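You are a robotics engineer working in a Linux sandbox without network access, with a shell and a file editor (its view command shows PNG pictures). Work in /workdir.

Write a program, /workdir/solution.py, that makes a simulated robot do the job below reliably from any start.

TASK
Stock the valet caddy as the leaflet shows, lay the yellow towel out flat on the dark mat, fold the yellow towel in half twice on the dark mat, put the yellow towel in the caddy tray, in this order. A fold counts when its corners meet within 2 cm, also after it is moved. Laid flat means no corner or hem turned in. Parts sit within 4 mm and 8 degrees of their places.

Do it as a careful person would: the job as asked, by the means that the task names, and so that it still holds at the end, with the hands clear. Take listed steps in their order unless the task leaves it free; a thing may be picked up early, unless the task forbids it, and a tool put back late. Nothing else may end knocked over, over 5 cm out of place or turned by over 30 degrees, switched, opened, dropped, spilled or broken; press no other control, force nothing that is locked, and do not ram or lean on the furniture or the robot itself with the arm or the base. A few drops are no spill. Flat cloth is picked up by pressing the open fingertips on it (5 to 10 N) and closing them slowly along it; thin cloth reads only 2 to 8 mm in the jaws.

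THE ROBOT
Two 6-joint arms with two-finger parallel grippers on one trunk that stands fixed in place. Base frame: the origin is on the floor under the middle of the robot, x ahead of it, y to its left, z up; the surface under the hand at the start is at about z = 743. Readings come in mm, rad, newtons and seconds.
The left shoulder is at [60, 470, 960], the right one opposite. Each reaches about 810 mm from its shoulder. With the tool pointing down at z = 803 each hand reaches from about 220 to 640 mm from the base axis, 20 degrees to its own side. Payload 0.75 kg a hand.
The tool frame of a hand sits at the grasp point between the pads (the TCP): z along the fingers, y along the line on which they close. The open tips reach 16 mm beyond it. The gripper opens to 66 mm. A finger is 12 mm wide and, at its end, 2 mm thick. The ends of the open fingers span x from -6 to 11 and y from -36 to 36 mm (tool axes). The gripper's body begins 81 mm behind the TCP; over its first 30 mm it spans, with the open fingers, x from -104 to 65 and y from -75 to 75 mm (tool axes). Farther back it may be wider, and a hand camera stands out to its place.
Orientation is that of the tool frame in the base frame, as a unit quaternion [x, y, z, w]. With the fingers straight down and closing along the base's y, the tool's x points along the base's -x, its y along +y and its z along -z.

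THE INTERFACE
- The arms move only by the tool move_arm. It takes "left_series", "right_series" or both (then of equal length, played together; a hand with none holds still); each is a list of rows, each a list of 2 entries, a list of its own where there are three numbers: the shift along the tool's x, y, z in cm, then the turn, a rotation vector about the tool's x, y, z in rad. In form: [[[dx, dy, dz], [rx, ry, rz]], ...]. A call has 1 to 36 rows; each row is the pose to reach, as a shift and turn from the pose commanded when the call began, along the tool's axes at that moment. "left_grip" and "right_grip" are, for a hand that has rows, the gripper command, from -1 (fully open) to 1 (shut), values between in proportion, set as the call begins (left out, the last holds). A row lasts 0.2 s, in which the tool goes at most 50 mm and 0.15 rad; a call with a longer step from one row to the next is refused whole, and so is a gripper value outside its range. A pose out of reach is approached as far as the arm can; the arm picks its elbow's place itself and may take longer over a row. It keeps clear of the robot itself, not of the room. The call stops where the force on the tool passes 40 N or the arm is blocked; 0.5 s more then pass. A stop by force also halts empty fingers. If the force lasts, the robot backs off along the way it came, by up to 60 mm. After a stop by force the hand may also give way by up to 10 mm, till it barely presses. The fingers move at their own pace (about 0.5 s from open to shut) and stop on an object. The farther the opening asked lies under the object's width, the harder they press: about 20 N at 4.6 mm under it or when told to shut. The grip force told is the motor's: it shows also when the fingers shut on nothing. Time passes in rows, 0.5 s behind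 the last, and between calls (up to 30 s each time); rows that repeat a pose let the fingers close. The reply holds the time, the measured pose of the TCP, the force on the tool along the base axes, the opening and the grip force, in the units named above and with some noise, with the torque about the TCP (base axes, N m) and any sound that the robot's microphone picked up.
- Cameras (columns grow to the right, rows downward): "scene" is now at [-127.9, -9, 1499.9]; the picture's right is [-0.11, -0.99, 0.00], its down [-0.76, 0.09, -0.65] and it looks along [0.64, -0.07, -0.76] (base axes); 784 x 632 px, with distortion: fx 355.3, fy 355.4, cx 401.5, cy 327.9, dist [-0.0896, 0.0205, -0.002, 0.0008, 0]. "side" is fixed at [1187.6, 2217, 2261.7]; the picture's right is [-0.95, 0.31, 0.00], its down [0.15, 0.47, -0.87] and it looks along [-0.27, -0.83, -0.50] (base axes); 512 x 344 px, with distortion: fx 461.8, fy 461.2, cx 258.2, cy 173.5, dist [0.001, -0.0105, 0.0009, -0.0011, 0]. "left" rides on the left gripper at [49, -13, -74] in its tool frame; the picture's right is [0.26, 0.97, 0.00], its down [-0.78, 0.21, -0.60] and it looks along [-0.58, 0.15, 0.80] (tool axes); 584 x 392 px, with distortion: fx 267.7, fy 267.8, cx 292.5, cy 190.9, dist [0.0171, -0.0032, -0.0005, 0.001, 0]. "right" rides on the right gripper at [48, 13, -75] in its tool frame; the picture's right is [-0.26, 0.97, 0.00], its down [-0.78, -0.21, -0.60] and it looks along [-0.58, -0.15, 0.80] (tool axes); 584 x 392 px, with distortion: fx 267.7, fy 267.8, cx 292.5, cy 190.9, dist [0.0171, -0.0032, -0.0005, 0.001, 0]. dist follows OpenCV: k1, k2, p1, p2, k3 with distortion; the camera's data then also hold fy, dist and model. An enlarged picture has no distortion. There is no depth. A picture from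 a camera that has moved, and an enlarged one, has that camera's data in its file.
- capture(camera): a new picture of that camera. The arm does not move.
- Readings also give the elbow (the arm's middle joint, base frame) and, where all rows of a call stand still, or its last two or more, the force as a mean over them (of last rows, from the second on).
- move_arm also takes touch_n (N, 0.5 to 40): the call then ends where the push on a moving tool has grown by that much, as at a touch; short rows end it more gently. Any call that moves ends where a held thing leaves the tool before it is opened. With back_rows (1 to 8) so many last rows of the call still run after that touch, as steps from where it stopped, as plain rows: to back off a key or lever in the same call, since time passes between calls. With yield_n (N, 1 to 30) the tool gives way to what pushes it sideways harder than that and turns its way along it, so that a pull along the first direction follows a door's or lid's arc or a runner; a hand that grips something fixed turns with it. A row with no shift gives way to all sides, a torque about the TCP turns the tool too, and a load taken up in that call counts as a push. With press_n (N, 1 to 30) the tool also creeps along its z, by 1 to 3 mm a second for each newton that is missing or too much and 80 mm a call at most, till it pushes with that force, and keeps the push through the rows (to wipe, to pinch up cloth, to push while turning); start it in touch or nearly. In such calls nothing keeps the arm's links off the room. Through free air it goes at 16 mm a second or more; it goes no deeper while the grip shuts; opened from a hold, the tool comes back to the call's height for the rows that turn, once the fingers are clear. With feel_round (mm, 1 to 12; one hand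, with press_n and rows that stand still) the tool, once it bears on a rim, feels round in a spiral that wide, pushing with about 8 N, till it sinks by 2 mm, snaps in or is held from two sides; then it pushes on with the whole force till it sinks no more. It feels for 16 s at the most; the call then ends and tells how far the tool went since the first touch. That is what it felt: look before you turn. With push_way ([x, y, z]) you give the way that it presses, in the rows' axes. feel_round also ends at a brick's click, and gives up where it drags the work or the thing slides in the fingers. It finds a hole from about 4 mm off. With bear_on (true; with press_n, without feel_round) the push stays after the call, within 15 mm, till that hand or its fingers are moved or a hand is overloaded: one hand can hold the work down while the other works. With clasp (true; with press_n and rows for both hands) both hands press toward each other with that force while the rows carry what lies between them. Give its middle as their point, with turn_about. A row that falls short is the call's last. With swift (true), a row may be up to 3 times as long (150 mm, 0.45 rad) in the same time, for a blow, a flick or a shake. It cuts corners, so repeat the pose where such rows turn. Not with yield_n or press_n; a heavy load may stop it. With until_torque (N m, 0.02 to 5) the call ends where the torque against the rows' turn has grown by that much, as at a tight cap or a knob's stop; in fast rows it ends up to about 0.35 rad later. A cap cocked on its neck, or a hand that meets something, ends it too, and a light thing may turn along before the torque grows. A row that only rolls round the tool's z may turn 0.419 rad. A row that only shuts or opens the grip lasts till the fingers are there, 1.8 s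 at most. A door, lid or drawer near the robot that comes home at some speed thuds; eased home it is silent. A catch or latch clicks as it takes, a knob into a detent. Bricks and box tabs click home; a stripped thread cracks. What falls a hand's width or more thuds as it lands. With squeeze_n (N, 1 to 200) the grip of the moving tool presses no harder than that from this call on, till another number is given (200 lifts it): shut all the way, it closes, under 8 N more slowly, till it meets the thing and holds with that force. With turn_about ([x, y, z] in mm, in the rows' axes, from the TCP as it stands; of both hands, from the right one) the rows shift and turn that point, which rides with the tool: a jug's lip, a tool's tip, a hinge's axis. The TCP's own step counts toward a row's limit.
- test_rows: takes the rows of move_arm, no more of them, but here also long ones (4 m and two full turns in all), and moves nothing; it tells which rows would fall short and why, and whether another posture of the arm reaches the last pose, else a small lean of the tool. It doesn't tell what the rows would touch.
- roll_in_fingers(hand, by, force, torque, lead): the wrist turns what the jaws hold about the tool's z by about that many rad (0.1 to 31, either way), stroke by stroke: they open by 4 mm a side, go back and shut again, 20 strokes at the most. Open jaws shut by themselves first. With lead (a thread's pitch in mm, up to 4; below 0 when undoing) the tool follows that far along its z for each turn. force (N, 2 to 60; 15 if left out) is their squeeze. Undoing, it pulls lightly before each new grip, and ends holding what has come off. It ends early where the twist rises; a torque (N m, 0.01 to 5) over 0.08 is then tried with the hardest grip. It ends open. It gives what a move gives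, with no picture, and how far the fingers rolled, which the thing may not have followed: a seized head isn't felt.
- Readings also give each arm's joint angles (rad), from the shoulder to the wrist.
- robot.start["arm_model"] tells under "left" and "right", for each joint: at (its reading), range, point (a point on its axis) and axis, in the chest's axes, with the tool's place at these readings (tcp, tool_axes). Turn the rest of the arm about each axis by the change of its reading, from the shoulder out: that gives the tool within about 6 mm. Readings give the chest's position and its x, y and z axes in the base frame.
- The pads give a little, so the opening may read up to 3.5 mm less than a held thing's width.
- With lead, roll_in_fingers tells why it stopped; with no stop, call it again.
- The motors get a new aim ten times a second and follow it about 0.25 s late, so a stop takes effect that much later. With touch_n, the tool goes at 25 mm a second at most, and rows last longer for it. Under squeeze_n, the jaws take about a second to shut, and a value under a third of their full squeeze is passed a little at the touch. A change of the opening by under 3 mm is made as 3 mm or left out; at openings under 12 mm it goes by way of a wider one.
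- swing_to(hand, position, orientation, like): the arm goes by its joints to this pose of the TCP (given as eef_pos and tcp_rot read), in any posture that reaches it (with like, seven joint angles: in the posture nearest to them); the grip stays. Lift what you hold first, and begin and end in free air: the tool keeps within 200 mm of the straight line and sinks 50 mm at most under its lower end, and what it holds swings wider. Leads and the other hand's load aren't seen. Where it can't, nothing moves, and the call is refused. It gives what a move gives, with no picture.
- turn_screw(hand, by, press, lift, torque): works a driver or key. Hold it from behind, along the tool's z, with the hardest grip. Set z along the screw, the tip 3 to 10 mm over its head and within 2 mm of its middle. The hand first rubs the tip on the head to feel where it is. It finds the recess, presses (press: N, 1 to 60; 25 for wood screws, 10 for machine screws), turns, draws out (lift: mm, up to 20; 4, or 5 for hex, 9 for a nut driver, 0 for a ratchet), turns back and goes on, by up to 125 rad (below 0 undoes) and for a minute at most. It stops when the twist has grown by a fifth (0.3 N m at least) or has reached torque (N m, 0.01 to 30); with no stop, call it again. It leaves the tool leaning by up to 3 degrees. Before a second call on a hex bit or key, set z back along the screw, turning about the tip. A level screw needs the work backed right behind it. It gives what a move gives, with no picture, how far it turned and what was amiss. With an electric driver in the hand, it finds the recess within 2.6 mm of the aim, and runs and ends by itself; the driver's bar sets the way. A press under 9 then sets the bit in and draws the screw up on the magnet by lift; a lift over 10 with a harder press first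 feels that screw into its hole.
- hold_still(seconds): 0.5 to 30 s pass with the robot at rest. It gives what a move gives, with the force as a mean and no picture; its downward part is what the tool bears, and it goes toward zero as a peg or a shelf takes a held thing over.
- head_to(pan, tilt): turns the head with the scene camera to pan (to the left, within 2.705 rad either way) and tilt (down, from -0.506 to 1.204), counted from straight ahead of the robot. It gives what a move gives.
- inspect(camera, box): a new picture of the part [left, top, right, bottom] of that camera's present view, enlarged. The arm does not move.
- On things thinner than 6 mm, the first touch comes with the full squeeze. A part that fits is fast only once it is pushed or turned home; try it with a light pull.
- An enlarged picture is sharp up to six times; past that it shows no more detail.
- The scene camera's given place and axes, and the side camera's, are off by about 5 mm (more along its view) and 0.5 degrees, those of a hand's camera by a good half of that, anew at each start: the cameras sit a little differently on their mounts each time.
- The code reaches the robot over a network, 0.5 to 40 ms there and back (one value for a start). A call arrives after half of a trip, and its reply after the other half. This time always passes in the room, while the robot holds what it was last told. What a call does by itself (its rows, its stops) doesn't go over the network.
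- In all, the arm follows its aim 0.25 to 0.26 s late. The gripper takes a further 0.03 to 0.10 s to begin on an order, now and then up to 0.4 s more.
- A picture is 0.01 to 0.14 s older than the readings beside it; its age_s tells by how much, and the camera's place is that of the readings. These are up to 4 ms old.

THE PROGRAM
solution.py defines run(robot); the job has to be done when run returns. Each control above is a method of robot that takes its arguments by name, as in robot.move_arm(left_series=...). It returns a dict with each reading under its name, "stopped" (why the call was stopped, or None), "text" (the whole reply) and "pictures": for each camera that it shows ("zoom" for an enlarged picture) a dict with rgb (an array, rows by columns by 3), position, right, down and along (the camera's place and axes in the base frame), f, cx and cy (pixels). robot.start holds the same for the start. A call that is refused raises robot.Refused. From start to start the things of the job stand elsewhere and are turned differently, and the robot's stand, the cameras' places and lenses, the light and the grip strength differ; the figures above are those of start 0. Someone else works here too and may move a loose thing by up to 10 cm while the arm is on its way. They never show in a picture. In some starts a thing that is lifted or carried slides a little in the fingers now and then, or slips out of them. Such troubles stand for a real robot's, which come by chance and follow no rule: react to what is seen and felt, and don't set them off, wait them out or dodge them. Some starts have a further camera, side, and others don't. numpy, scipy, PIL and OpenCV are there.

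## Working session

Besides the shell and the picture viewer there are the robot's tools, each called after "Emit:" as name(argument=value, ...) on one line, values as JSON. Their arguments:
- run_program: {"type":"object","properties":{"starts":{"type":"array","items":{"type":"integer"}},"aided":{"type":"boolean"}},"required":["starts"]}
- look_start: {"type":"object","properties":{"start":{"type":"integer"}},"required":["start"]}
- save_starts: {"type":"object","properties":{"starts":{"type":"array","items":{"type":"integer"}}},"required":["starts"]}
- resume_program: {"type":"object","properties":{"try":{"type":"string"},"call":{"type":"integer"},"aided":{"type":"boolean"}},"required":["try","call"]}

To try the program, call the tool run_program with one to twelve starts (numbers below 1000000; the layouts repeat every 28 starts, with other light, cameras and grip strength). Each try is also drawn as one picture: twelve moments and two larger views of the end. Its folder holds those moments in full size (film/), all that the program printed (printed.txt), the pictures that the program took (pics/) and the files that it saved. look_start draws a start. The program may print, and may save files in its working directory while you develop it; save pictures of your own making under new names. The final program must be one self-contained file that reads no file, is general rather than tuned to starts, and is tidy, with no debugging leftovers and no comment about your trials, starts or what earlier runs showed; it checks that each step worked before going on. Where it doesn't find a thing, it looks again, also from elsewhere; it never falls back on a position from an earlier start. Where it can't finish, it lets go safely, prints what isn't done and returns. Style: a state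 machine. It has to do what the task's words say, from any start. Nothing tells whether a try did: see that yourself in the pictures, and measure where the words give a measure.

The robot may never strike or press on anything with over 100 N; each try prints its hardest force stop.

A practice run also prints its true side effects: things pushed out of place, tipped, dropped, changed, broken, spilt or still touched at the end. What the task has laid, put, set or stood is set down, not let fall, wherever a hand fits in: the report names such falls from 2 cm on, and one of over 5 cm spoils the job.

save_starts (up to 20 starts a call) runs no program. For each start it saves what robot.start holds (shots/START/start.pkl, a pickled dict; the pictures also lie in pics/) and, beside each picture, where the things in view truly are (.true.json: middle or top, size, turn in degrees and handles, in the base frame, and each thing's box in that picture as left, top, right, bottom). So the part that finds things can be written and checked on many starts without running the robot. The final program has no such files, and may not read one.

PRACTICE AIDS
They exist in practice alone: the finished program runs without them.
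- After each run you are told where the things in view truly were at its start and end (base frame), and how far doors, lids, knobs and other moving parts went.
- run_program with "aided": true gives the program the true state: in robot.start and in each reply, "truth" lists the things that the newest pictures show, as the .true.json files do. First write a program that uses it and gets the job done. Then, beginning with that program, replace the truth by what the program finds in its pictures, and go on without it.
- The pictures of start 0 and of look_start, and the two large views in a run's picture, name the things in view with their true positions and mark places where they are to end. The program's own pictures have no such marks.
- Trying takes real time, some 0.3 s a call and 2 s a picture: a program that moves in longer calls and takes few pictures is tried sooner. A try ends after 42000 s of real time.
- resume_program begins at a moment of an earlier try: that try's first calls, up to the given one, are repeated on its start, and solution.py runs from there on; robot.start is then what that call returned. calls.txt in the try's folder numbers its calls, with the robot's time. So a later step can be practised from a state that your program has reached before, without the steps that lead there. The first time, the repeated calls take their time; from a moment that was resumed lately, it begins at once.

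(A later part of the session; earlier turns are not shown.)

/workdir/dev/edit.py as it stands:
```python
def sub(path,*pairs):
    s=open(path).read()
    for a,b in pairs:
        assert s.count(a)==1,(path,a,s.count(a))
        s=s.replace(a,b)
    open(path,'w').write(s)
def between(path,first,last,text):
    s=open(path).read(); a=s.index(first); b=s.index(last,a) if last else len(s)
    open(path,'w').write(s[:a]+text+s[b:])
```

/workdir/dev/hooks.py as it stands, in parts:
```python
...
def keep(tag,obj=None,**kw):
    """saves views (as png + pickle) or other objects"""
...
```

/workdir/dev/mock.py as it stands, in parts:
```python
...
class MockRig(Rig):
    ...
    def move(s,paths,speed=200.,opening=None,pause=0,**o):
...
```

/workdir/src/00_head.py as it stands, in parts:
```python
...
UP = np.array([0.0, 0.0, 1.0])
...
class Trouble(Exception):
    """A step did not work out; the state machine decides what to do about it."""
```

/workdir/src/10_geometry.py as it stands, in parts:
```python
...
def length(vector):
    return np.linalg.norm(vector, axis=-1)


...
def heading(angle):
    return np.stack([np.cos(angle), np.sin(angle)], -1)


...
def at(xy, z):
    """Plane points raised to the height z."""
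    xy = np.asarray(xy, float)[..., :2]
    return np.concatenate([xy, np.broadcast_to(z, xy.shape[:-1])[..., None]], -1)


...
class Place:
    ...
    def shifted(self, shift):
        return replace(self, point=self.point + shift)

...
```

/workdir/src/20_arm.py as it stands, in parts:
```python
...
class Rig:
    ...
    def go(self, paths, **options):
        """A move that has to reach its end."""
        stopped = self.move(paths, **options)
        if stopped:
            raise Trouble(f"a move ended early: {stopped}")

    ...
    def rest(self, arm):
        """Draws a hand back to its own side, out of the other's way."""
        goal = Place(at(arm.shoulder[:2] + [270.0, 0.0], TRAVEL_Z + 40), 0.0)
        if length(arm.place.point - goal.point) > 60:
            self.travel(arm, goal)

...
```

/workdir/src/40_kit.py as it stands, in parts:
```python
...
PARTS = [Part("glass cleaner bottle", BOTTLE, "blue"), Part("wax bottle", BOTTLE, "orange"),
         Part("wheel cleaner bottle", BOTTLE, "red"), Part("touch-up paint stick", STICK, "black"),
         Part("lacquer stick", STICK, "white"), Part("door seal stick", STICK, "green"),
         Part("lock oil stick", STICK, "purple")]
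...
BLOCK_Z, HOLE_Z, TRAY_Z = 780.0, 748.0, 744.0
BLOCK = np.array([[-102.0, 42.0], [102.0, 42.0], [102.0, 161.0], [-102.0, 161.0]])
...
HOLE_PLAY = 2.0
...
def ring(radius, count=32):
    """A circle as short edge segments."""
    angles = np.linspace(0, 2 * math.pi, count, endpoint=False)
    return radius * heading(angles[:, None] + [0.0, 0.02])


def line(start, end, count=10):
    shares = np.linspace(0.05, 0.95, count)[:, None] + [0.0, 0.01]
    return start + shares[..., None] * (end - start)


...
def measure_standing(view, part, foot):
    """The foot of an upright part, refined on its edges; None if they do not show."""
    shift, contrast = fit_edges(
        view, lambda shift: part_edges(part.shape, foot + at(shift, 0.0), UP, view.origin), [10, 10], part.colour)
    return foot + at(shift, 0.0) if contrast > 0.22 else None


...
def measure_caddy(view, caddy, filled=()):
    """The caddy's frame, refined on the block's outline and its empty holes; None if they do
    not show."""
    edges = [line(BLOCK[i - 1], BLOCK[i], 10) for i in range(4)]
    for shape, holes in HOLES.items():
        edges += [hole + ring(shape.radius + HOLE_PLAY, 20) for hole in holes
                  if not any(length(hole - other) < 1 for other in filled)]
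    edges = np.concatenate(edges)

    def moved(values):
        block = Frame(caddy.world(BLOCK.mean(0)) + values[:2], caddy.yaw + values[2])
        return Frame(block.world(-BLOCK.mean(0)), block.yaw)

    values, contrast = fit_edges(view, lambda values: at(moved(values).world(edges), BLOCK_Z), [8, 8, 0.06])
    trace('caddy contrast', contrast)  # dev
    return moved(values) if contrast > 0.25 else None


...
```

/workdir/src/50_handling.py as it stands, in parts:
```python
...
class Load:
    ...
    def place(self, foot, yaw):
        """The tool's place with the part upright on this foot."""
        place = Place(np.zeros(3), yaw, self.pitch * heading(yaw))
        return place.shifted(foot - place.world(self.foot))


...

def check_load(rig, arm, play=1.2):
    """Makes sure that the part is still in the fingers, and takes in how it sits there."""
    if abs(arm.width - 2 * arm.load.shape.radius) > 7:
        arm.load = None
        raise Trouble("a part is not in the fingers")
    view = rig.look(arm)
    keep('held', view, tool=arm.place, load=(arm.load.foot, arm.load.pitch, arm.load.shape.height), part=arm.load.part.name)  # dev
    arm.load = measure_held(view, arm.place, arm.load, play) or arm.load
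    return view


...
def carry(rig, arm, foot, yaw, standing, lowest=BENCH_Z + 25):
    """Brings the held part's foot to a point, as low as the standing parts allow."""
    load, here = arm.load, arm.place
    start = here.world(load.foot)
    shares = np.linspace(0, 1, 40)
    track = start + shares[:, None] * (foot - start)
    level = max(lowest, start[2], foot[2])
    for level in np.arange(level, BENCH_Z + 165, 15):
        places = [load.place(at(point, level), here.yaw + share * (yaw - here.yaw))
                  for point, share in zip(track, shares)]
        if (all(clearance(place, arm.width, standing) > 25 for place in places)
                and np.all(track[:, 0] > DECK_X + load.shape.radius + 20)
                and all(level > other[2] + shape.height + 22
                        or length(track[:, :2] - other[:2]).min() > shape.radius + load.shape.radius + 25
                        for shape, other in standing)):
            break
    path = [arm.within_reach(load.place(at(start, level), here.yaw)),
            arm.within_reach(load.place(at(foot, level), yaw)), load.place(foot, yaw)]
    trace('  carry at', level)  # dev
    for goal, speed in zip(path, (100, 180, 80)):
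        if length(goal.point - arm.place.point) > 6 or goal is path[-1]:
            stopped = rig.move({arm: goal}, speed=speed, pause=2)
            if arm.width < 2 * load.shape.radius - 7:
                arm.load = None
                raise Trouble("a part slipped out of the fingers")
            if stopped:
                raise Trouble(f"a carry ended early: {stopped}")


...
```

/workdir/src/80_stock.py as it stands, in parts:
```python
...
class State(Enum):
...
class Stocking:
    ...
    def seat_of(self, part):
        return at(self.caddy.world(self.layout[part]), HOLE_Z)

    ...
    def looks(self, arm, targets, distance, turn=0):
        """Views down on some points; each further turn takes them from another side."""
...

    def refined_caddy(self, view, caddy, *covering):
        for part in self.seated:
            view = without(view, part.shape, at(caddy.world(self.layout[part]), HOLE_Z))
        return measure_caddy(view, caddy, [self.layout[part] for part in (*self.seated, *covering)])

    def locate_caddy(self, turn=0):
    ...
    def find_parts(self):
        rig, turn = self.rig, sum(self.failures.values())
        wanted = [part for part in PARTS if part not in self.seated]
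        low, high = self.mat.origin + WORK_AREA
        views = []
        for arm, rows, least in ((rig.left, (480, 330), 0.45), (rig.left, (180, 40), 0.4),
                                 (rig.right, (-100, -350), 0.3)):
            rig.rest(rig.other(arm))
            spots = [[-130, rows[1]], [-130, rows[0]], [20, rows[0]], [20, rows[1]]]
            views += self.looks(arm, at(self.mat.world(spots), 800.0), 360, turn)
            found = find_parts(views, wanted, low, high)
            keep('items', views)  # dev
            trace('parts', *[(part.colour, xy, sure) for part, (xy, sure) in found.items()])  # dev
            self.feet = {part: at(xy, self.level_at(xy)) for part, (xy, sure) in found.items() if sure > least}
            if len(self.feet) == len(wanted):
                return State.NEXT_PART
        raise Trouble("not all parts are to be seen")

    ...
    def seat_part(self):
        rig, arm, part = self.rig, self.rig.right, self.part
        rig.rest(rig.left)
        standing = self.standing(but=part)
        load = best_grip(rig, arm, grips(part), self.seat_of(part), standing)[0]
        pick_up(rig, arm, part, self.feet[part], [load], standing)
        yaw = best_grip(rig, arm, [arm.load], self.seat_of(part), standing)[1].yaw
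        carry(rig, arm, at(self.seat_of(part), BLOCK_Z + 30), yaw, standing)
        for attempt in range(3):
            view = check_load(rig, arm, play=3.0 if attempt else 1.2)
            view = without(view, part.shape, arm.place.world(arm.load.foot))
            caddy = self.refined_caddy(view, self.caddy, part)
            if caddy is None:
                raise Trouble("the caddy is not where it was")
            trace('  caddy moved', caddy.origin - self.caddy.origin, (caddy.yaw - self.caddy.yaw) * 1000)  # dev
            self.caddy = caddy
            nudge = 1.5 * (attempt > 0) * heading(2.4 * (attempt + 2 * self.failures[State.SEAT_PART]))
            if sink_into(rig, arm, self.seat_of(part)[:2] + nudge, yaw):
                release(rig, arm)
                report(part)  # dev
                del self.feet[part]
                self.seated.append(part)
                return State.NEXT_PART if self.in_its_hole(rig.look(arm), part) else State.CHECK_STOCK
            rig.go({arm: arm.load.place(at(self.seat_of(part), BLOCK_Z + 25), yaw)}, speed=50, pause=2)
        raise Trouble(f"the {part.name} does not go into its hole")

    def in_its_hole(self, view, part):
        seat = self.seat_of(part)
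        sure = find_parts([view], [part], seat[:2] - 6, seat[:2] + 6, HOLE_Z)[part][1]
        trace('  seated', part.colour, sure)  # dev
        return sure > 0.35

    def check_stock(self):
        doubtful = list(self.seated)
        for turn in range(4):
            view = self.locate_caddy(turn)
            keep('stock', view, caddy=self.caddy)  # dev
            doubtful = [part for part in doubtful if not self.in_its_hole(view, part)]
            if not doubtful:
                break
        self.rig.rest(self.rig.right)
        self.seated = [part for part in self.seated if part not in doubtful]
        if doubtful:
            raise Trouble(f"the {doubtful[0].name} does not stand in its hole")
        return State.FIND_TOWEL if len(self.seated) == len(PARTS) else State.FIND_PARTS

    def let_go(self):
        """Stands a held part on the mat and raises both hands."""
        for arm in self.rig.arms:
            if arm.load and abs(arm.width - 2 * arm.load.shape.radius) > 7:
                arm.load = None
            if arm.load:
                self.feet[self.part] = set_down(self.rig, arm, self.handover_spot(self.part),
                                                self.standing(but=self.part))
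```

View /workdir/view/a.png

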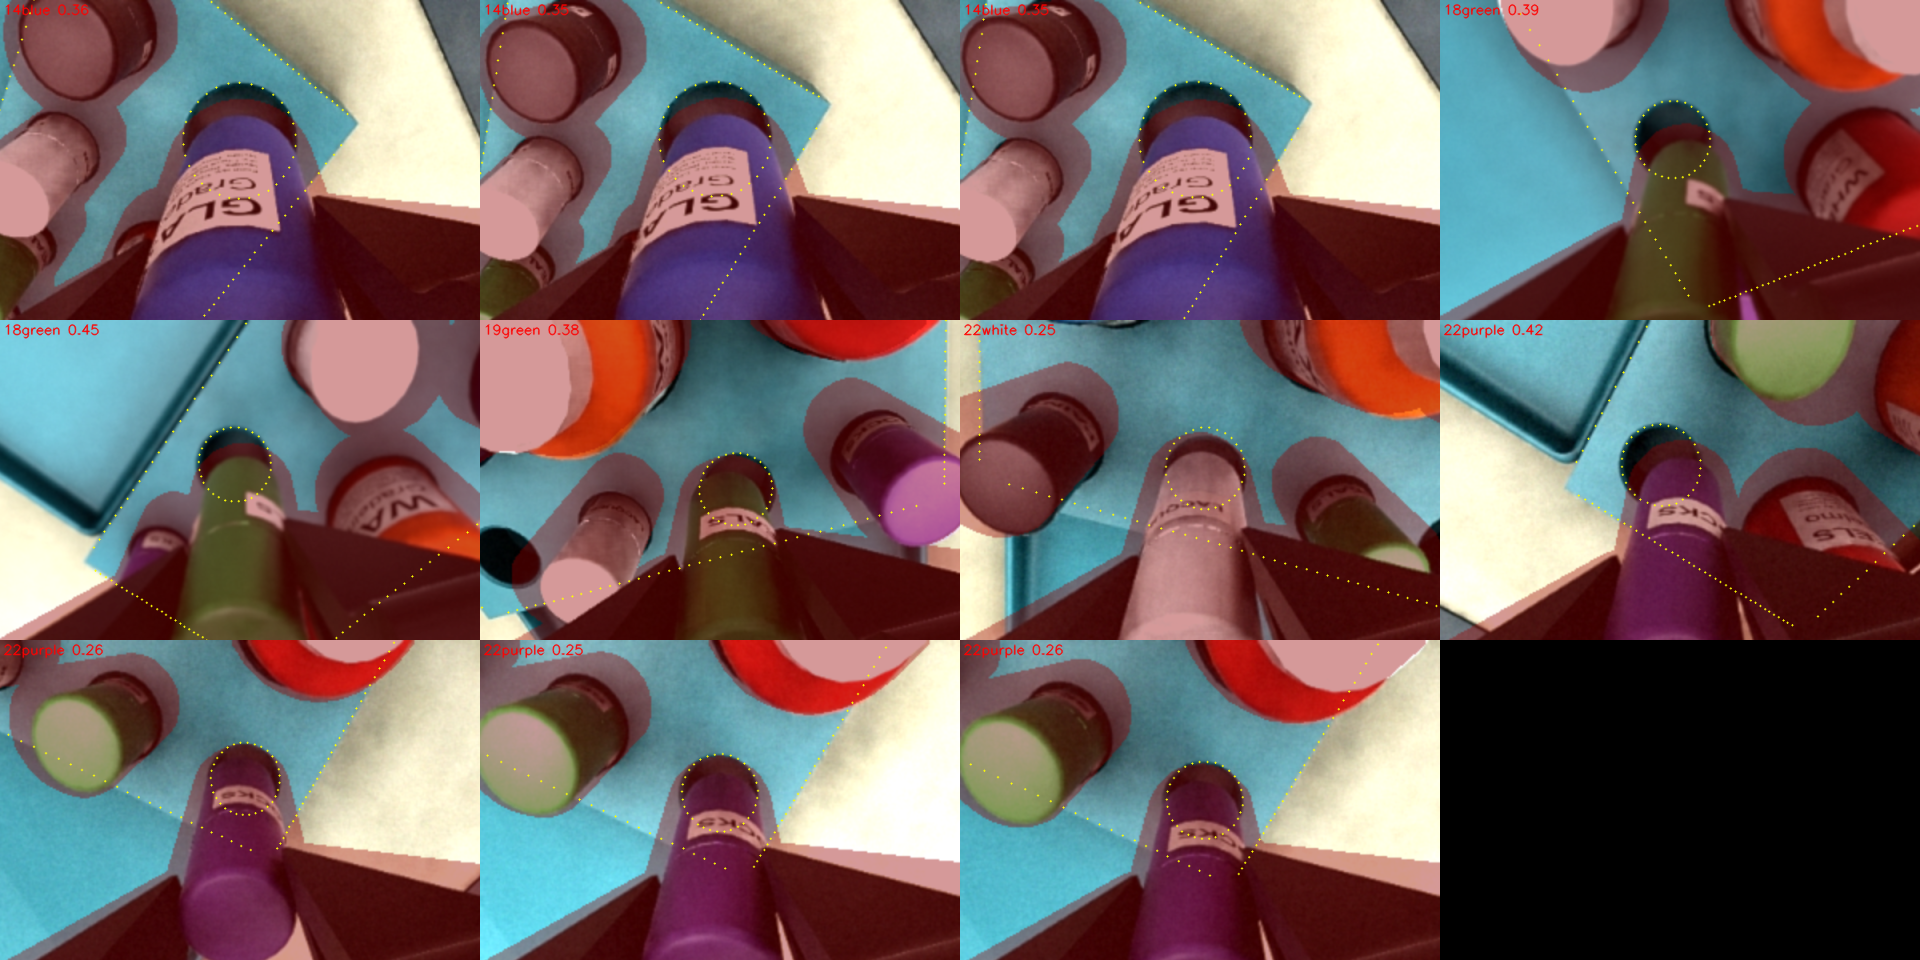

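```bash
cd /workdir/dev && python3 - <<'EOF'
from edit import *
sub('../src/40_kit.py',
 ("line(BLOCK[i - 1], BLOCK[i], 10)","line(BLOCK[i - 1], BLOCK[i], 24)"),
 ("ring(shape.radius + HOLE_PLAY, 20)","ring(shape.radius + HOLE_PLAY)"),
 ("if contrast > 0.25 else None","if contrast > 0.22 else None"))
sub('../src/80_stock.py',
 ("def refined_caddy(self, view, caddy, *covering):","def refined_caddy(self, view, caddy):"),
 ("[self.layout[part] for part in (*self.seated, *covering)])","[self.layout[part] for part in self.seated])"),
 ("caddy = self.refined_caddy(view, self.caddy, part)","caddy = self.refined_caddy(view, self.caddy)"),
 ("carry(rig, arm, at(self.seat_of(part), BLOCK_Z + 30), yaw, standing)",
  "peek = 7 * heading(yaw)     # so that the hole shows beside the held part\n        carry(rig, arm, at(self.seat_of(part)[:2] + peek, BLOCK_Z + 30), yaw, standing)"),
 ("rig.go({arm: arm.load.place(at(self.seat_of(part), BLOCK_Z + 25), yaw)}, speed=50, pause=2)",
  "rig.go({arm: [arm.load.place(at(self.seat_of(part)[:2] + shift, BLOCK_Z + 25), yaw)\n                          for shift in (0.0, peek)]}, speed=50, pause=2)"),
 ("""            if len(self.feet) == len(wanted):
                return State.NEXT_PART
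""","""            if len(self.feet) == len(wanted) and (turn == 0 or arm is rig.right):
                return State.NEXT_PART
"""))
between('../src/80_stock.py',"    def check_stock(self):","    def let_go(self):",'''    def check_stock(self):
        """Looks at the caddy, and again from other sides at each part that does not show in its hole."""
        arm = self.rig.right
        view = self.locate_caddy(self.failures[State.CHECK_STOCK])
        keep('stock', view, caddy=self.caddy)  # dev
        missing = []
        for part in self.seated:
            top = self.seat_of(part) + part.shape.height * UP
            closer = (other for turn in range(4) for other in self.looks(arm, [top], 240, turn))
            if not any(self.in_its_hole(seen, part) for seen in itertools.chain([view], closer)):
                missing.append(part)
        self.rig.rest(arm)
        self.seated = [part for part in self.seated if part not in missing]
        if missing:
            raise Trouble(f"the {missing[0].name} does not stand in its hole")
        return State.FIND_TOWEL if len(self.seated) == len(PARTS) else State.FIND_PARTS

''')
sub('../src/50_handling.py',
 ('''def check_load(rig, arm, play=1.2):
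    """Makes sure that the part is still in the fingers, and takes in how it sits there."""
    if abs(arm.width - 2 * arm.load.shape.radius) > 7:
        arm.load = None
        raise Trouble("a part is not in the fingers")
''','''def felt_load(arm):
    """The load as the fingers' opening tells it: as it was, slid down to its cap, or gone."""
    load, shape = arm.load, arm.load.shape
    if abs(arm.width - 2 * shape.radius) < 7:
        return load
    if abs(arm.width - 2 * shape.top_radius) < 6:
        slide = max(shape.height - shape.cap + load.foot @ load.axis, 0.0)
        return replace(load, foot=load.foot - slide * load.axis)
    return None


def feel_load(arm):
    arm.load = felt_load(arm)
    if arm.load is None:
        raise Trouble("a part is not in the fingers")


def check_load(rig, arm, play=1.2):
    """Makes sure that the part is still in the fingers, and takes in how it sits there."""
    feel_load(arm)
'''),
 ('''    for goal, speed in zip(path, (100, 180, 80)):
        if length(goal.point - arm.place.point) > 6 or goal is path[-1]:
            stopped = rig.move({arm: goal}, speed=speed, pause=2)
            if arm.width < 2 * load.shape.radius - 7:
                arm.load = None
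                raise Trouble("a part slipped out of the fingers")
''','''    for goal, speed in zip(path, (100, 180, 80)):
        goal = goal.shifted(goal.axes @ (load.foot - arm.load.foot))
        if length(goal.point - arm.place.point) > 6:
            stopped = rig.move({arm: goal}, speed=speed, pause=2)
            feel_load(arm)
'''))
sub('../src/80_stock.py',
 ("""            if arm.load and abs(arm.width - 2 * arm.load.shape.radius) > 7:
                arm.load = None
""","""            arm.load = arm.load and felt_load(arm)
"""))
EOF
cd ../runs; for s in 15 16; do echo "--- $s"; sed -n '/== FIND_TOWEL/,$p' 040_start$s/log.txt | grep -E "==|TOWEL (scan|laid2|hang2|tri)|flat\?|TROUBLE|stretch" | cut -c1-175 | awk '{$2="";$3="";print}' | sed 's/top.*//' | head -60; done
```

```text
--- 15
[371   == FIND_TOWEL
[378   TOWEL scan [[481.0,318.0,741.0],[577.0,224.0,762.0],[560.0,207.0,764.0],[344.0,257.0,741.0]] open 0.29 
[378   flat? [484.3,249.0] 0.63 [229.8,174.5] area 0.30 dent 64.21 [0.80,2.13,3.22,3.51]
[378   == DRAW_OUT
[390   == DOUBLE
[404   stretch 325.75 1.16
[405   stretch 333.22 1.60
[406   stretch 340.38 2.28
[407   stretch 346.66 2.67
[408   stretch 353.54 3.33
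[409   stretch 359.07 4.19
[418   TOWEL triangle [[447.0,-33.0,744.0],[498.0,-191.0,744.0],[343.0,-34.0,744.0],[517.0,192.0,741.0]] open 0.48 
[418   == TAKE_SECOND
[430   == SPREAD
[433   stretch 265.28 -0.86
[434   stretch 273.27 -1.74
[435   stretch 280.22 -0.41
[436   stretch 283.33 0.96
[437   stretch 285.67 2.86
[439   TOWEL hang2 [[618.0,113.0,774.0],[647.0,-173.0,763.0],[621.0,-180.0,995.0],[629.0,112.0,1010.0]] open 0.11 
[441   TOWEL laid2 [[578.0,130.0,744.0],[579.0,-182.0,744.0],[314.0,-183.0,744.0],[306.0,121.0,748.0]] open 0.86 
[448   == FIND_TOWEL
[464   TOWEL scan [[566.0,136.0,744.0],[576.0,-178.0,744.0],[262.0,-177.0,744.0],[268.0,123.0,744.0]] open 0.93 
[464   flat? [421.2,-23.7] 0.01 [319.1,321.4] area 0.96 dent 35.71 [0.75,0.81,0.94,2.01]
[464   == TAKE_CORNERS
[482   == SPREAD
[485   stretch 270.89 8.90
[486   stretch 278.70 9.13
[487   stretch 285.80 8.50
[488   stretch 292.57 9.34
[489   stretch 295.21 11.29
[490   stretch 298.19 13.42
[492   TOWEL hang2 [[187.0,159.0,1007.0],[182.0,-158.0,1019.0],[181.0,-159.0,771.0],[195.0,153.0,767.0]] open 0.05 
[494   TOWEL laid2 [[483.0,158.0,744.0],[488.0,-159.0,744.0],[220.0,-155.0,741.0],[223.0,161.0,749.0]] open 0.89 
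[503   == FIND_TOWEL
[509   TOWEL scan [[496.0,154.0,744.0],[495.0,-155.0,744.0],[228.0,-158.0,743.0],[227.0,159.0,749.0]] open 0.90 
[509   flat? [372.7,-0.1] 0.00 [293.8,324.8] area 0.93 dent 13.66 [0.67,1.23,1.28,2.61]
[509   == TAKE_CORNERS
[525   == SPREAD
[528   stretch 272.87 -0.88
[529   stretch 279.99 -0.62
[530   stretch 287.96 -0.02
[531   stretch 296.03 0.08
[532   stretch 299.23 1.78
[534   TOWEL hang2 [[632.0,138.0,779.0],[625.0,-175.0,762.0],[619.0,-184.0,993.0],[614.0,123.0,1004.0]] open 0.09 
[536   TOWEL laid2 [[571.0,134.0,744.0],[578.0,-181.0,744.0],[309.0,-184.0,744.0],[308.0,131.0,744.0]] open 0.88 
[543   == FIND_TOWEL
[551   TOWEL scan [[567.0,131.0,744.0],[566.0,-186.0,744.0],[276.0,-182.0,744.0],[263.0,125.0,744.0]] open 0.91 
[551   flat? [419.7,-22.2] -0.01 [312.6,329.9] area 0.96 dent 25.02 [0.55,0.99,1.47,1.52]
[551   == TAKE_CORNERS
[569   == SPREAD
[572   stretch 276.67 8.34
[573   stretch 284.25 9.01
[574   stretch 290.12 9.05
[575   stretch 294.08 11.65
[577   TOWEL hang2 [[183.0,156.0,1006.0],[181.0,-161.0,1019.0],[183.0,-163.0,768.0],[191.0,152.0,766.0]] open 0.07 
[579   TOWEL laid2 [[475.0,148.0,749.0],[492.0,-159.0,744.0],[220.0,-162.0,741.0],[220.0,156.0,744.0]] open 0.89 
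[588   == FIND_TOWEL
--- 16
[385   == FIND_TOWEL
[392   TOWEL scan [[505.0,413.0,741.0],[608.0,319.0,742.0],[596.0,358.0,744.0],[392.0,442.0,741.0]] open 0.28 
[392   flat? [506.7,421.9] -0.33 [247.8,163.7] area 0.29 dent 70.00 [0.73,1.30,4.29]
[392   == DRAW_OUT
[404   == DOUBLE
[419   stretch 324.57 1.68
[420   stretch 332.97 3.18
[421   stretch 339.72 3.54
[422   stretch 345.05 3.59
[423   stretch 351.73 5.11
[432   TOWEL triangle [[464.0,-1.0,744.0],[525.0,-166.0,744.0],[337.0,-14.0,744.0],[525.0,232.0,744.0]] open 0.55 
[432   == TAKE_SECOND
[444   == SPREAD
[447   stretch 269.77 7.67
[448   stretch 278.56 7.34
[449   stretch 286.26 7.88
[450   stretch 291.30 8.43
[451   stretch 294.37 11.08
[453   TOWEL hang2 [[628.0,160.0,768.0],[629.0,-147.0,765.0],[618.0,-147.0,996.0],[620.0,160.0,1003.0]] open 0.08 
[455   TOWEL laid2 [[577.0,158.0,745.0],[574.0,-152.0,745.0],[312.0,-149.0,744.0],[307.0,166.0,744.0]] open 0.86 
[462   == FIND_TOWEL
[474   TOWEL scan [[573.0,147.0,745.0],[545.0,-167.0,745.0],[255.0,-146.0,744.0],[260.0,162.0,744.0]] open 0.93 
[474   flat? [397.0,1.9] -0.07 [314.3,323.1] area 0.96 dent 26.52 [0.51,0.69,0.84,0.87]
[474   == TAKE_CORNERS
[490   == SPREAD
[493   stretch 271.65 9.00
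[494   stretch 279.07 8.20
[495   stretch 287.17 9.85
[496   stretch 292.88 9.60
[497   stretch 295.65 9.05
[498   stretch 297.93 14.05
[500   TOWEL hang2 [[203.0,161.0,1011.0],[200.0,-156.0,1006.0],[186.0,-155.0,769.0],[195.0,159.0,771.0]] open 0.07 
[502   TOWEL laid2 [[489.0,162.0,744.0],[491.0,-156.0,744.0],[233.0,-156.0,744.0],[233.0,160.0,744.0]] open 0.85 
[511   == FIND_TOWEL
[520   TOWEL scan [[509.0,158.0,744.0],[519.0,-148.0,744.0],[236.0,-156.0,744.0],[238.0,161.0,744.0]] open 0.88 
[520   flat? [368.2,2.5] -0.01 [290.0,322.4] area 0.92 dent 10.57 [0.50,0.66,2.38,2.44]
[520   == TAKE_CORNERS
[536   == SPREAD
[539   stretch 272.87 1.78
[540   stretch 280.18 0.98
[541   stretch 288.81 1.88
[542   stretch 294.75 2.03
[543   stretch 296.98 3.48
[544   stretch 299.60 6.52
[546   TOWEL hang2 [[620.0,171.0,779.0],[643.0,-142.0,773.0],[618.0,-150.0,996.0],[620.0,159.0,1007.0]] open 0.08 
[548   TOWEL laid2 [[578.0,160.0,744.0],[561.0,-152.0,757.0],[303.0,-151.0,745.0],[316.0,165.0,744.0]] open 0.86 
[556   == FIND_TOWEL
[562   TOWEL scan [[575.0,160.0,744.0],[557.0,-154.0,757.0],[258.0,-144.0,744.0],[268.0,160.0,744.0]] open 0.95 
[562   flat? [410.6,5.0] -0.02 [317.6,323.3] area 0.99 dent 14.30 [0.64,0.73,1.09,2.55]
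[562   == TAKE_CORNERS
[578   == SPREAD
[581   stretch 268.46 1.26
[582   stretch 276.78 1.35
[583   stretch 285.44 0.81
[584   stretch 293.02 0.86
[585   stretch 298.86 2.36
[586   stretch 301.86 4.21
[588   TOWEL hang2 [[611.0,180.0,790.0],[638.0,-133.0,775.0],[629.0,-154.0,1001.0],[622.0,159.0,1007.0]] open 0.08 
[590   TOWEL laid2 [[564.0,172.0,744.0],[560.0,-143.0,757.0],[317.0,-154.0,748.0],[316.0,161.0,744.0]] open 0.85 
[598   == FIND_TOWEL
```

```bash
cd /workdir/dev && cat vout.py vmix.py
```

```text
from lib import *
def ortho(views,low,n,z=744.5):
    g=at(plan_grid(low,low+n,1.0),z); tot=np.zeros(g.shape); W=np.zeros(g.shape[:2])
    for v in views:
        r=g-v.origin; st=-unit(r)[...,2]; w=v.sees(g)*(st>0.6)*(400*st/length(r))**12
        tot+=w[...,None]*v.sample(v.rgb,g); W+=w
    return (tot/(W[...,None]+1e-30)).astype(np.uint8)
def draw(views,around,tr=None,n=520,marks=True):
    o=Outline(views,np.array(around,float)); 
    c=(o.border.min(0)+o.border.max(0))/2 if len(o.border) else np.array(around[:2],float)
    low=np.round(c)-n//2; im=np.ascontiguousarray(ortho(views,low,n)[::-1,::-1])
    px=lambda p:(int(round(n-1-(p[1]-low[1]))),int(round(n-1-(p[0]-low[0]))))
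    if marks and len(o.border):
        for p in o.border[::4]: cv2.circle(im,px(p),0,(255,0,0),-1)
        for k in o.corners()[:6]:
            for w,r in zip(k.ways,k.runs): cv2.line(im,px(k.point),px(k.point+w*20),(0,0,255),1)
            cv2.putText(im,'%.1f'%k.flaw,px(k.point-k.inward*22+[-5,12]),0,0.5,(0,255,255),1,cv2.LINE_AA)
    if tr is not None:
        for i,p in enumerate(tr['yellow towel']['own_corners']): cv2.circle(im,px(p),4,(255,0,255),1); cv2.putText(im,'%d:%d'%(i,p[2]-743),px(np.array(p)+[8,-8,0]),0,0.4,(255,255,255),1,cv2.LINE_AA)
    return im,o
if __name__=='__main__':
    n=int(sys.argv[1]); cols=int(sys.argv[2]); sz=int(sys.argv[3]); sel=sys.argv[4].split(',') if len(sys.argv)>4 and sys.argv[4]!='all' else None; which=list(map(int,sys.argv[5].split(','))) if len(sys.argv)>5 else None
    ims=[];lab=[]
    for r in runs(n):
        s=r.split('start')[-1]
        if sel and s not in sel: continue
        ks=kept(r,'scan')
        for i,k in enumerate(ks):
            if which and i not in which and i-len(ks) not in which: continue
            im,o=draw(k['obj'],k['around'],k['truth'] if 'yellow towel' in k['truth'] else None); ims.append(im); lab.append(f"{s} #{i} n{k['n']} v{len(k['obj'])} a{o.area/SIDE**2:.2f}")
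    grid(ims,cols,'/workdir/view/a.png',size=(sz,sz),labels=lab)
from vout import *
n=int(sys.argv[1]); skip=int(sys.argv[2]); cols=int(sys.argv[3]); sz=int(sys.argv[4]); ims=[];lab=[]
for r in runs(n):
    for k in kept(r,'scan')[skip:]: ims.append(draw(k['obj'],k['around'],k['truth'] if 'yellow towel' in k['truth'] else None,n=440)[0]); lab.append(str(k['n']))
    for t in sys.argv[5:]:
        for k in kept(r,t): ims.append(k['obj'].rgb); lab.append(t+str(k['n']))
grid(ims,cols,'/workdir/view/a.png',size=(sz,sz),labels=lab)
```

```bash
cd /workdir/dev && python3 vout.py 40 4 470 15,16,23 3,4,5,6
```

```text
(no output)
```

View /workdir/view/a.png

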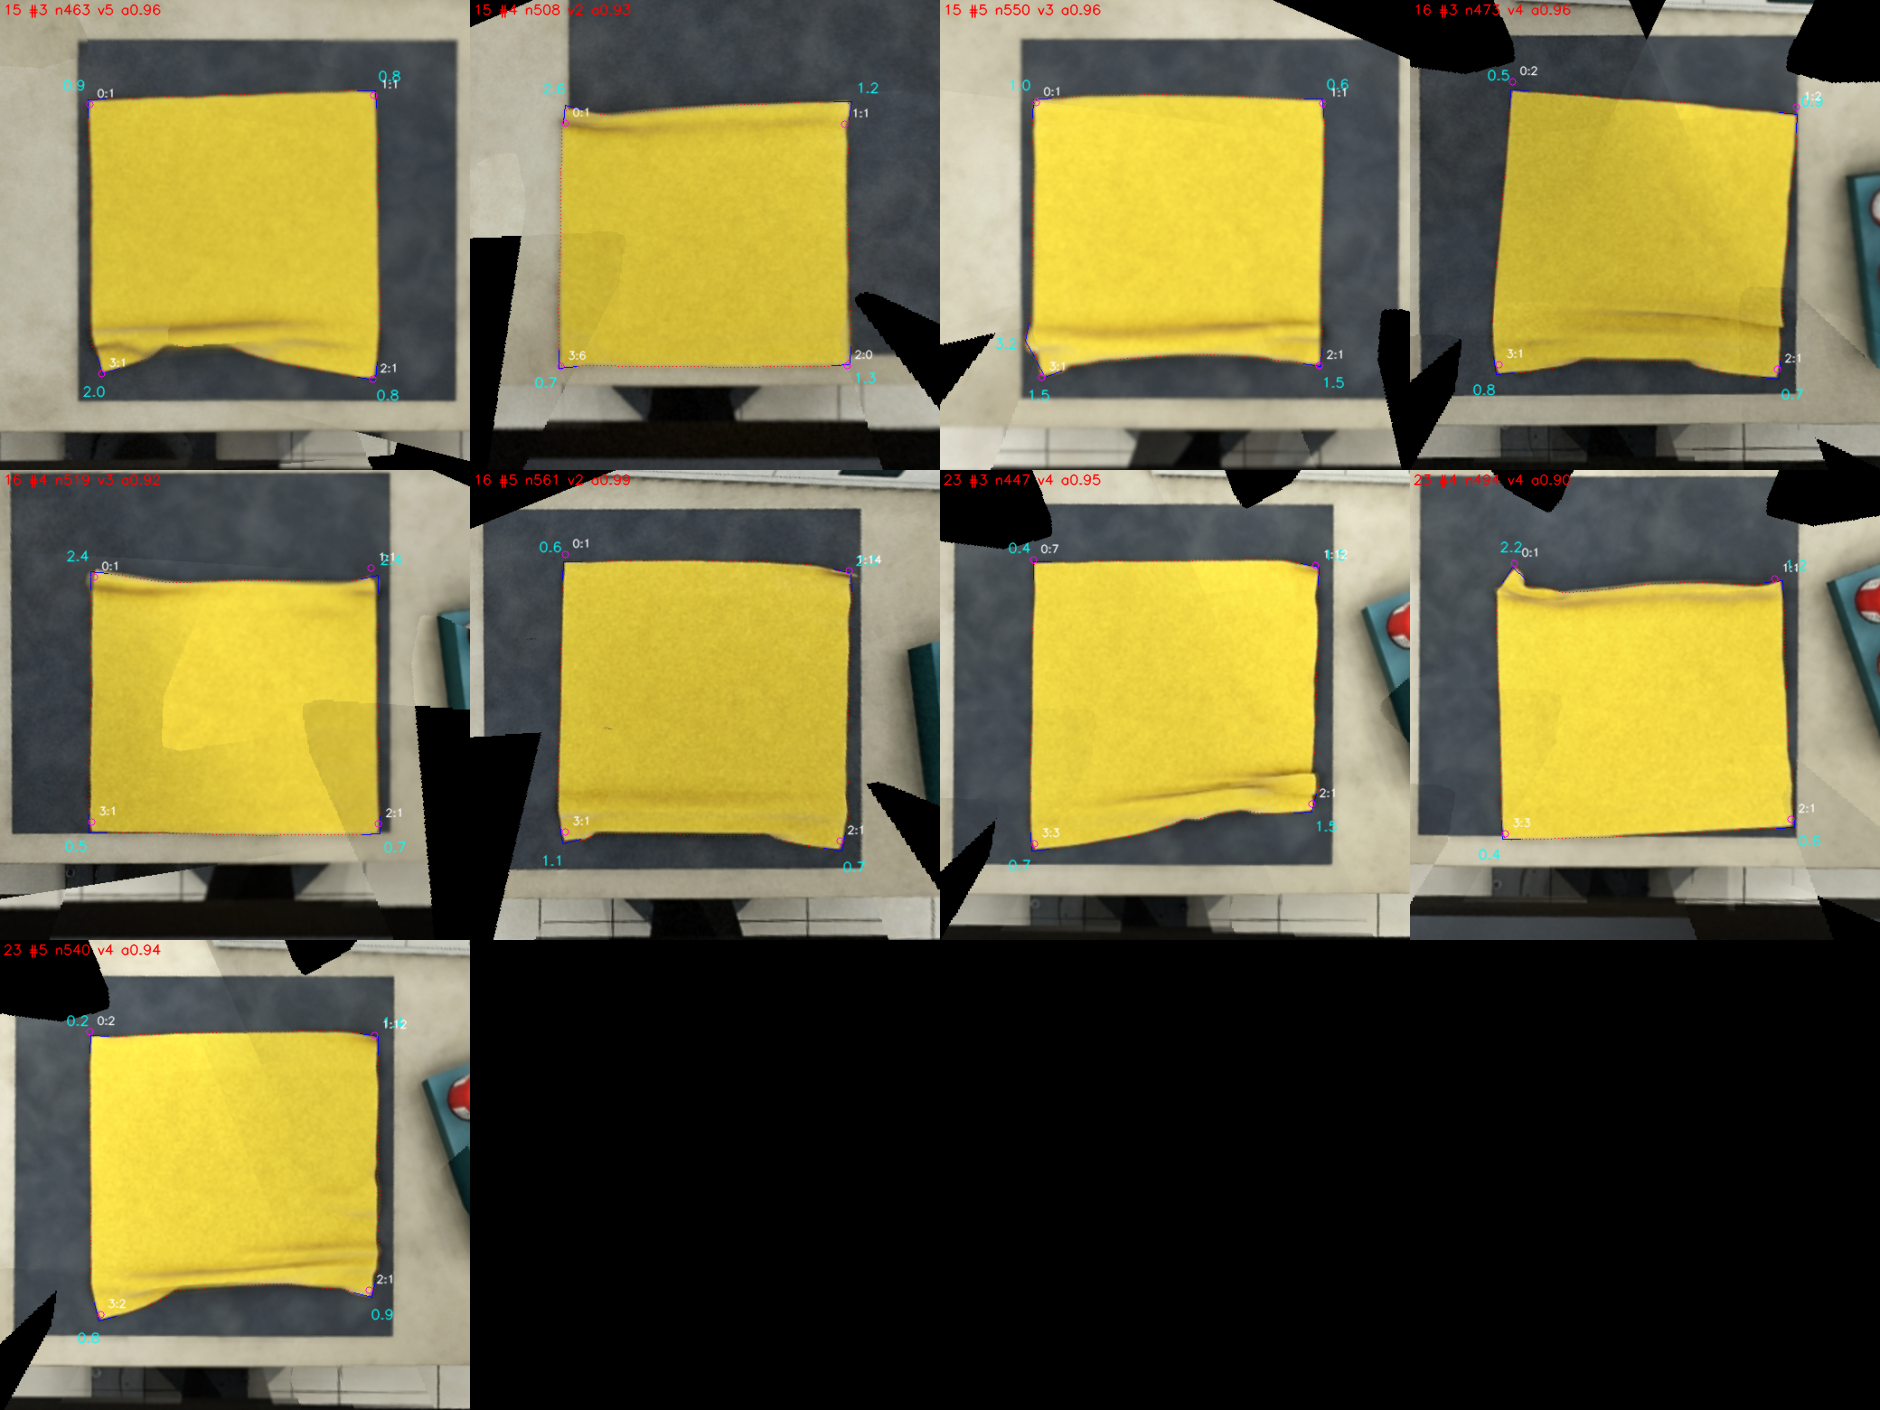

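```bash
cd /workdir && ls -lt exp | head -12; cat exp/s7.py exp/s8.py | cut -c1-220 | head -90; sed -n '/^\[49[3-9] /,/== FIND_TOWEL/p' runs/040_start15/log.txt | cut -c1-150
```

```text
total 112
-rw-r--r-- 1 agent agent 4440 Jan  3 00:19 res.py
-rw-r--r-- 1 agent agent 1327 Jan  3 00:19 t1.py
-rw-r--r-- 1 agent agent  774 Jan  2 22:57 s8.py
-rw-r--r-- 1 agent agent 2204 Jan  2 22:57 cm.py
-rw-r--r-- 1 agent agent 2941 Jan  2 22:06 s6.py
-rw-r--r-- 1 agent agent 1579 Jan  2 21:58 s7.py
-rw-r--r-- 1 agent agent  939 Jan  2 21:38 s5.py
-rw-r--r-- 1 agent agent  753 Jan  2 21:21 s4.py
-rw-r--r-- 1 agent agent 2596 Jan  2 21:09 s3.py
-rw-r--r-- 1 agent agent 1066 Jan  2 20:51 s2.py
-rw-r--r-- 1 agent agent   80 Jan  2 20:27 tw.py
def main(robot):
    job=resumed(robot,Job); rig=job.rig; L,R=rig.arms; OP=48.; Dev.jaws=True
    rig.rest(L); closeup(rig,R,[258,-50,752],1.57,[0,0.3]); closeup(rig,R,[258,-50,752],2.9,[-0.3,0.1])
    xm=402.; ye=-85.; ys=72.
    A=place_at(L,np.array([xm-3,ys-20]),X,CLOTH_Z+1.5,-1.57,0.55); B=place_at(R,np.array([xm,ye+20]),X,CLOTH_Z+3,1.57,0.55)
    press_down(rig,L,A,OP); press_down(rig,R,B,OP); jaws(rig,R)
    rig.press(R,PRESS,rows=8,shift=40*Y); trace('peeled',R.place.tip); jaws(rig,R)
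    rig.go({R:R.place.shifted(16*UP)},speed=50); B=B.shifted(at(12*Y,0.))
    rig.go({R:B.shifted(12*UP)},speed=50,pause=2); jaws(rig,R); rig.move({R:R.place.with_tip(B.tip+3*UP)},speed=40,pause=2)
    rig.press(R,PRESS,rows=8); trace('B',R.place.tip-B.tip,R.force); jaws(rig,R); towel('peeled')
    for a in (R,L): rig.press(a,PRESS,rows=7,opening=0.,squeeze_n=18); trace('closed',a.place.tip,a.width)
    jaws(rig,R); jaws(rig,L)
    drop=155-24; top=MAT_Z+drop+25; w=span(rig); mid=(L.place.tip+R.place.tip)/2; ln={L:-0.55*Y,R:0.55*Y}
    start=np.array([305.,0]); end=start+[drop+35,0]
    lead(rig,abreast(rig,[at(mid[:2],top),at(start,top)],w),pause=3,speed=90,leans=ln); towel('hangf2'); scene(job.mat,'p_hang',830.,(150,150,100))
    lead(rig,abreast(rig,laying(start,end,drop),w),speed=80,leans={a:ln[a]-0.3*X for a in rig.arms}); towel('laid'); trace(L.place.tip,R.place.tip)
    let_lie(rig,{L:X+Y,R:X-Y}); o=scan(rig,rig.arms,np.array([390.,0]),330); c=towel('fold2'); F,sz=box_of(o); trace('box',F.origin,F.yaw,sz,o.area,fold_dist(c)); save_job(job)
run=guarded(main)
def main(robot):
    job=resumed(robot,Job); rig=job.rig; L,R=rig.arms
    pinch(rig,L,place_at(L,np.array([284,92.]),X,CLOTH_Z,-1.57)); pinch(rig,R,place_at(R,np.array([289,-113.]),X,CLOTH_Z,1.57))
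    drop=255.; top=MAT_Z+drop+35; w=span(rig)-2; end=np.array([275.,-10]); start=end+[drop+55,0]; mid=(L.place.tip+R.place.tip)/2
    lead(rig,abreast(rig,[at(mid[:2]+[120,0],top-90),at(start,top)],w),pause=4); towel('hang'); [jaws(rig,a) for a in rig.arms]
    tr=laying2(start,-X,drop,55.,22.); tr=np.vstack([tr,tr[-1]+[10,0,-16]])
    lead(rig,abreast(rig,tr,w),speed=110); towel('laid')
    unpinch(rig,{a:-40*X for a in rig.arms}); towel('open')
    closeup(rig,R,[255,-125,748],1.0,[0,0.2],170,55); scan(rig,rig.arms,np.array([390.,0])); towel('end')
run=guarded(main)
[494 824s 1418r] TOWEL laid2 [[483.0,158.0,744.0],[488.0,-159.0,744.0],[220.0,-155.0,741.0],[223.0,161.0,749.0]] open 0.89 top 766.00 {}
[496 827s 1428r]   pressed [482.1,142.5,756.1] [3.5,-1.6,1.5]
[497 828s 1435r]   pressed [483.4,141.8,746.5] [-3.8,2.3,10.7]
[498 830s 1444r]   pressed [483.4,141.7,746.5] [-3.0,2.0,8.2]
[499 832s 1452r]   pressed [479.8,-145.6,755.2] [2.4,2.6,2.2]
[500 834s 1461r]   pressed [482.2,-144.1,746.4] [-3.6,-2.7,10.2]
[501 835s 1469r]   pressed [482.2,-144.1,746.4] [-4.6,-2.8,8.7]
[503 839s 1485r] == FIND_TOWEL
```

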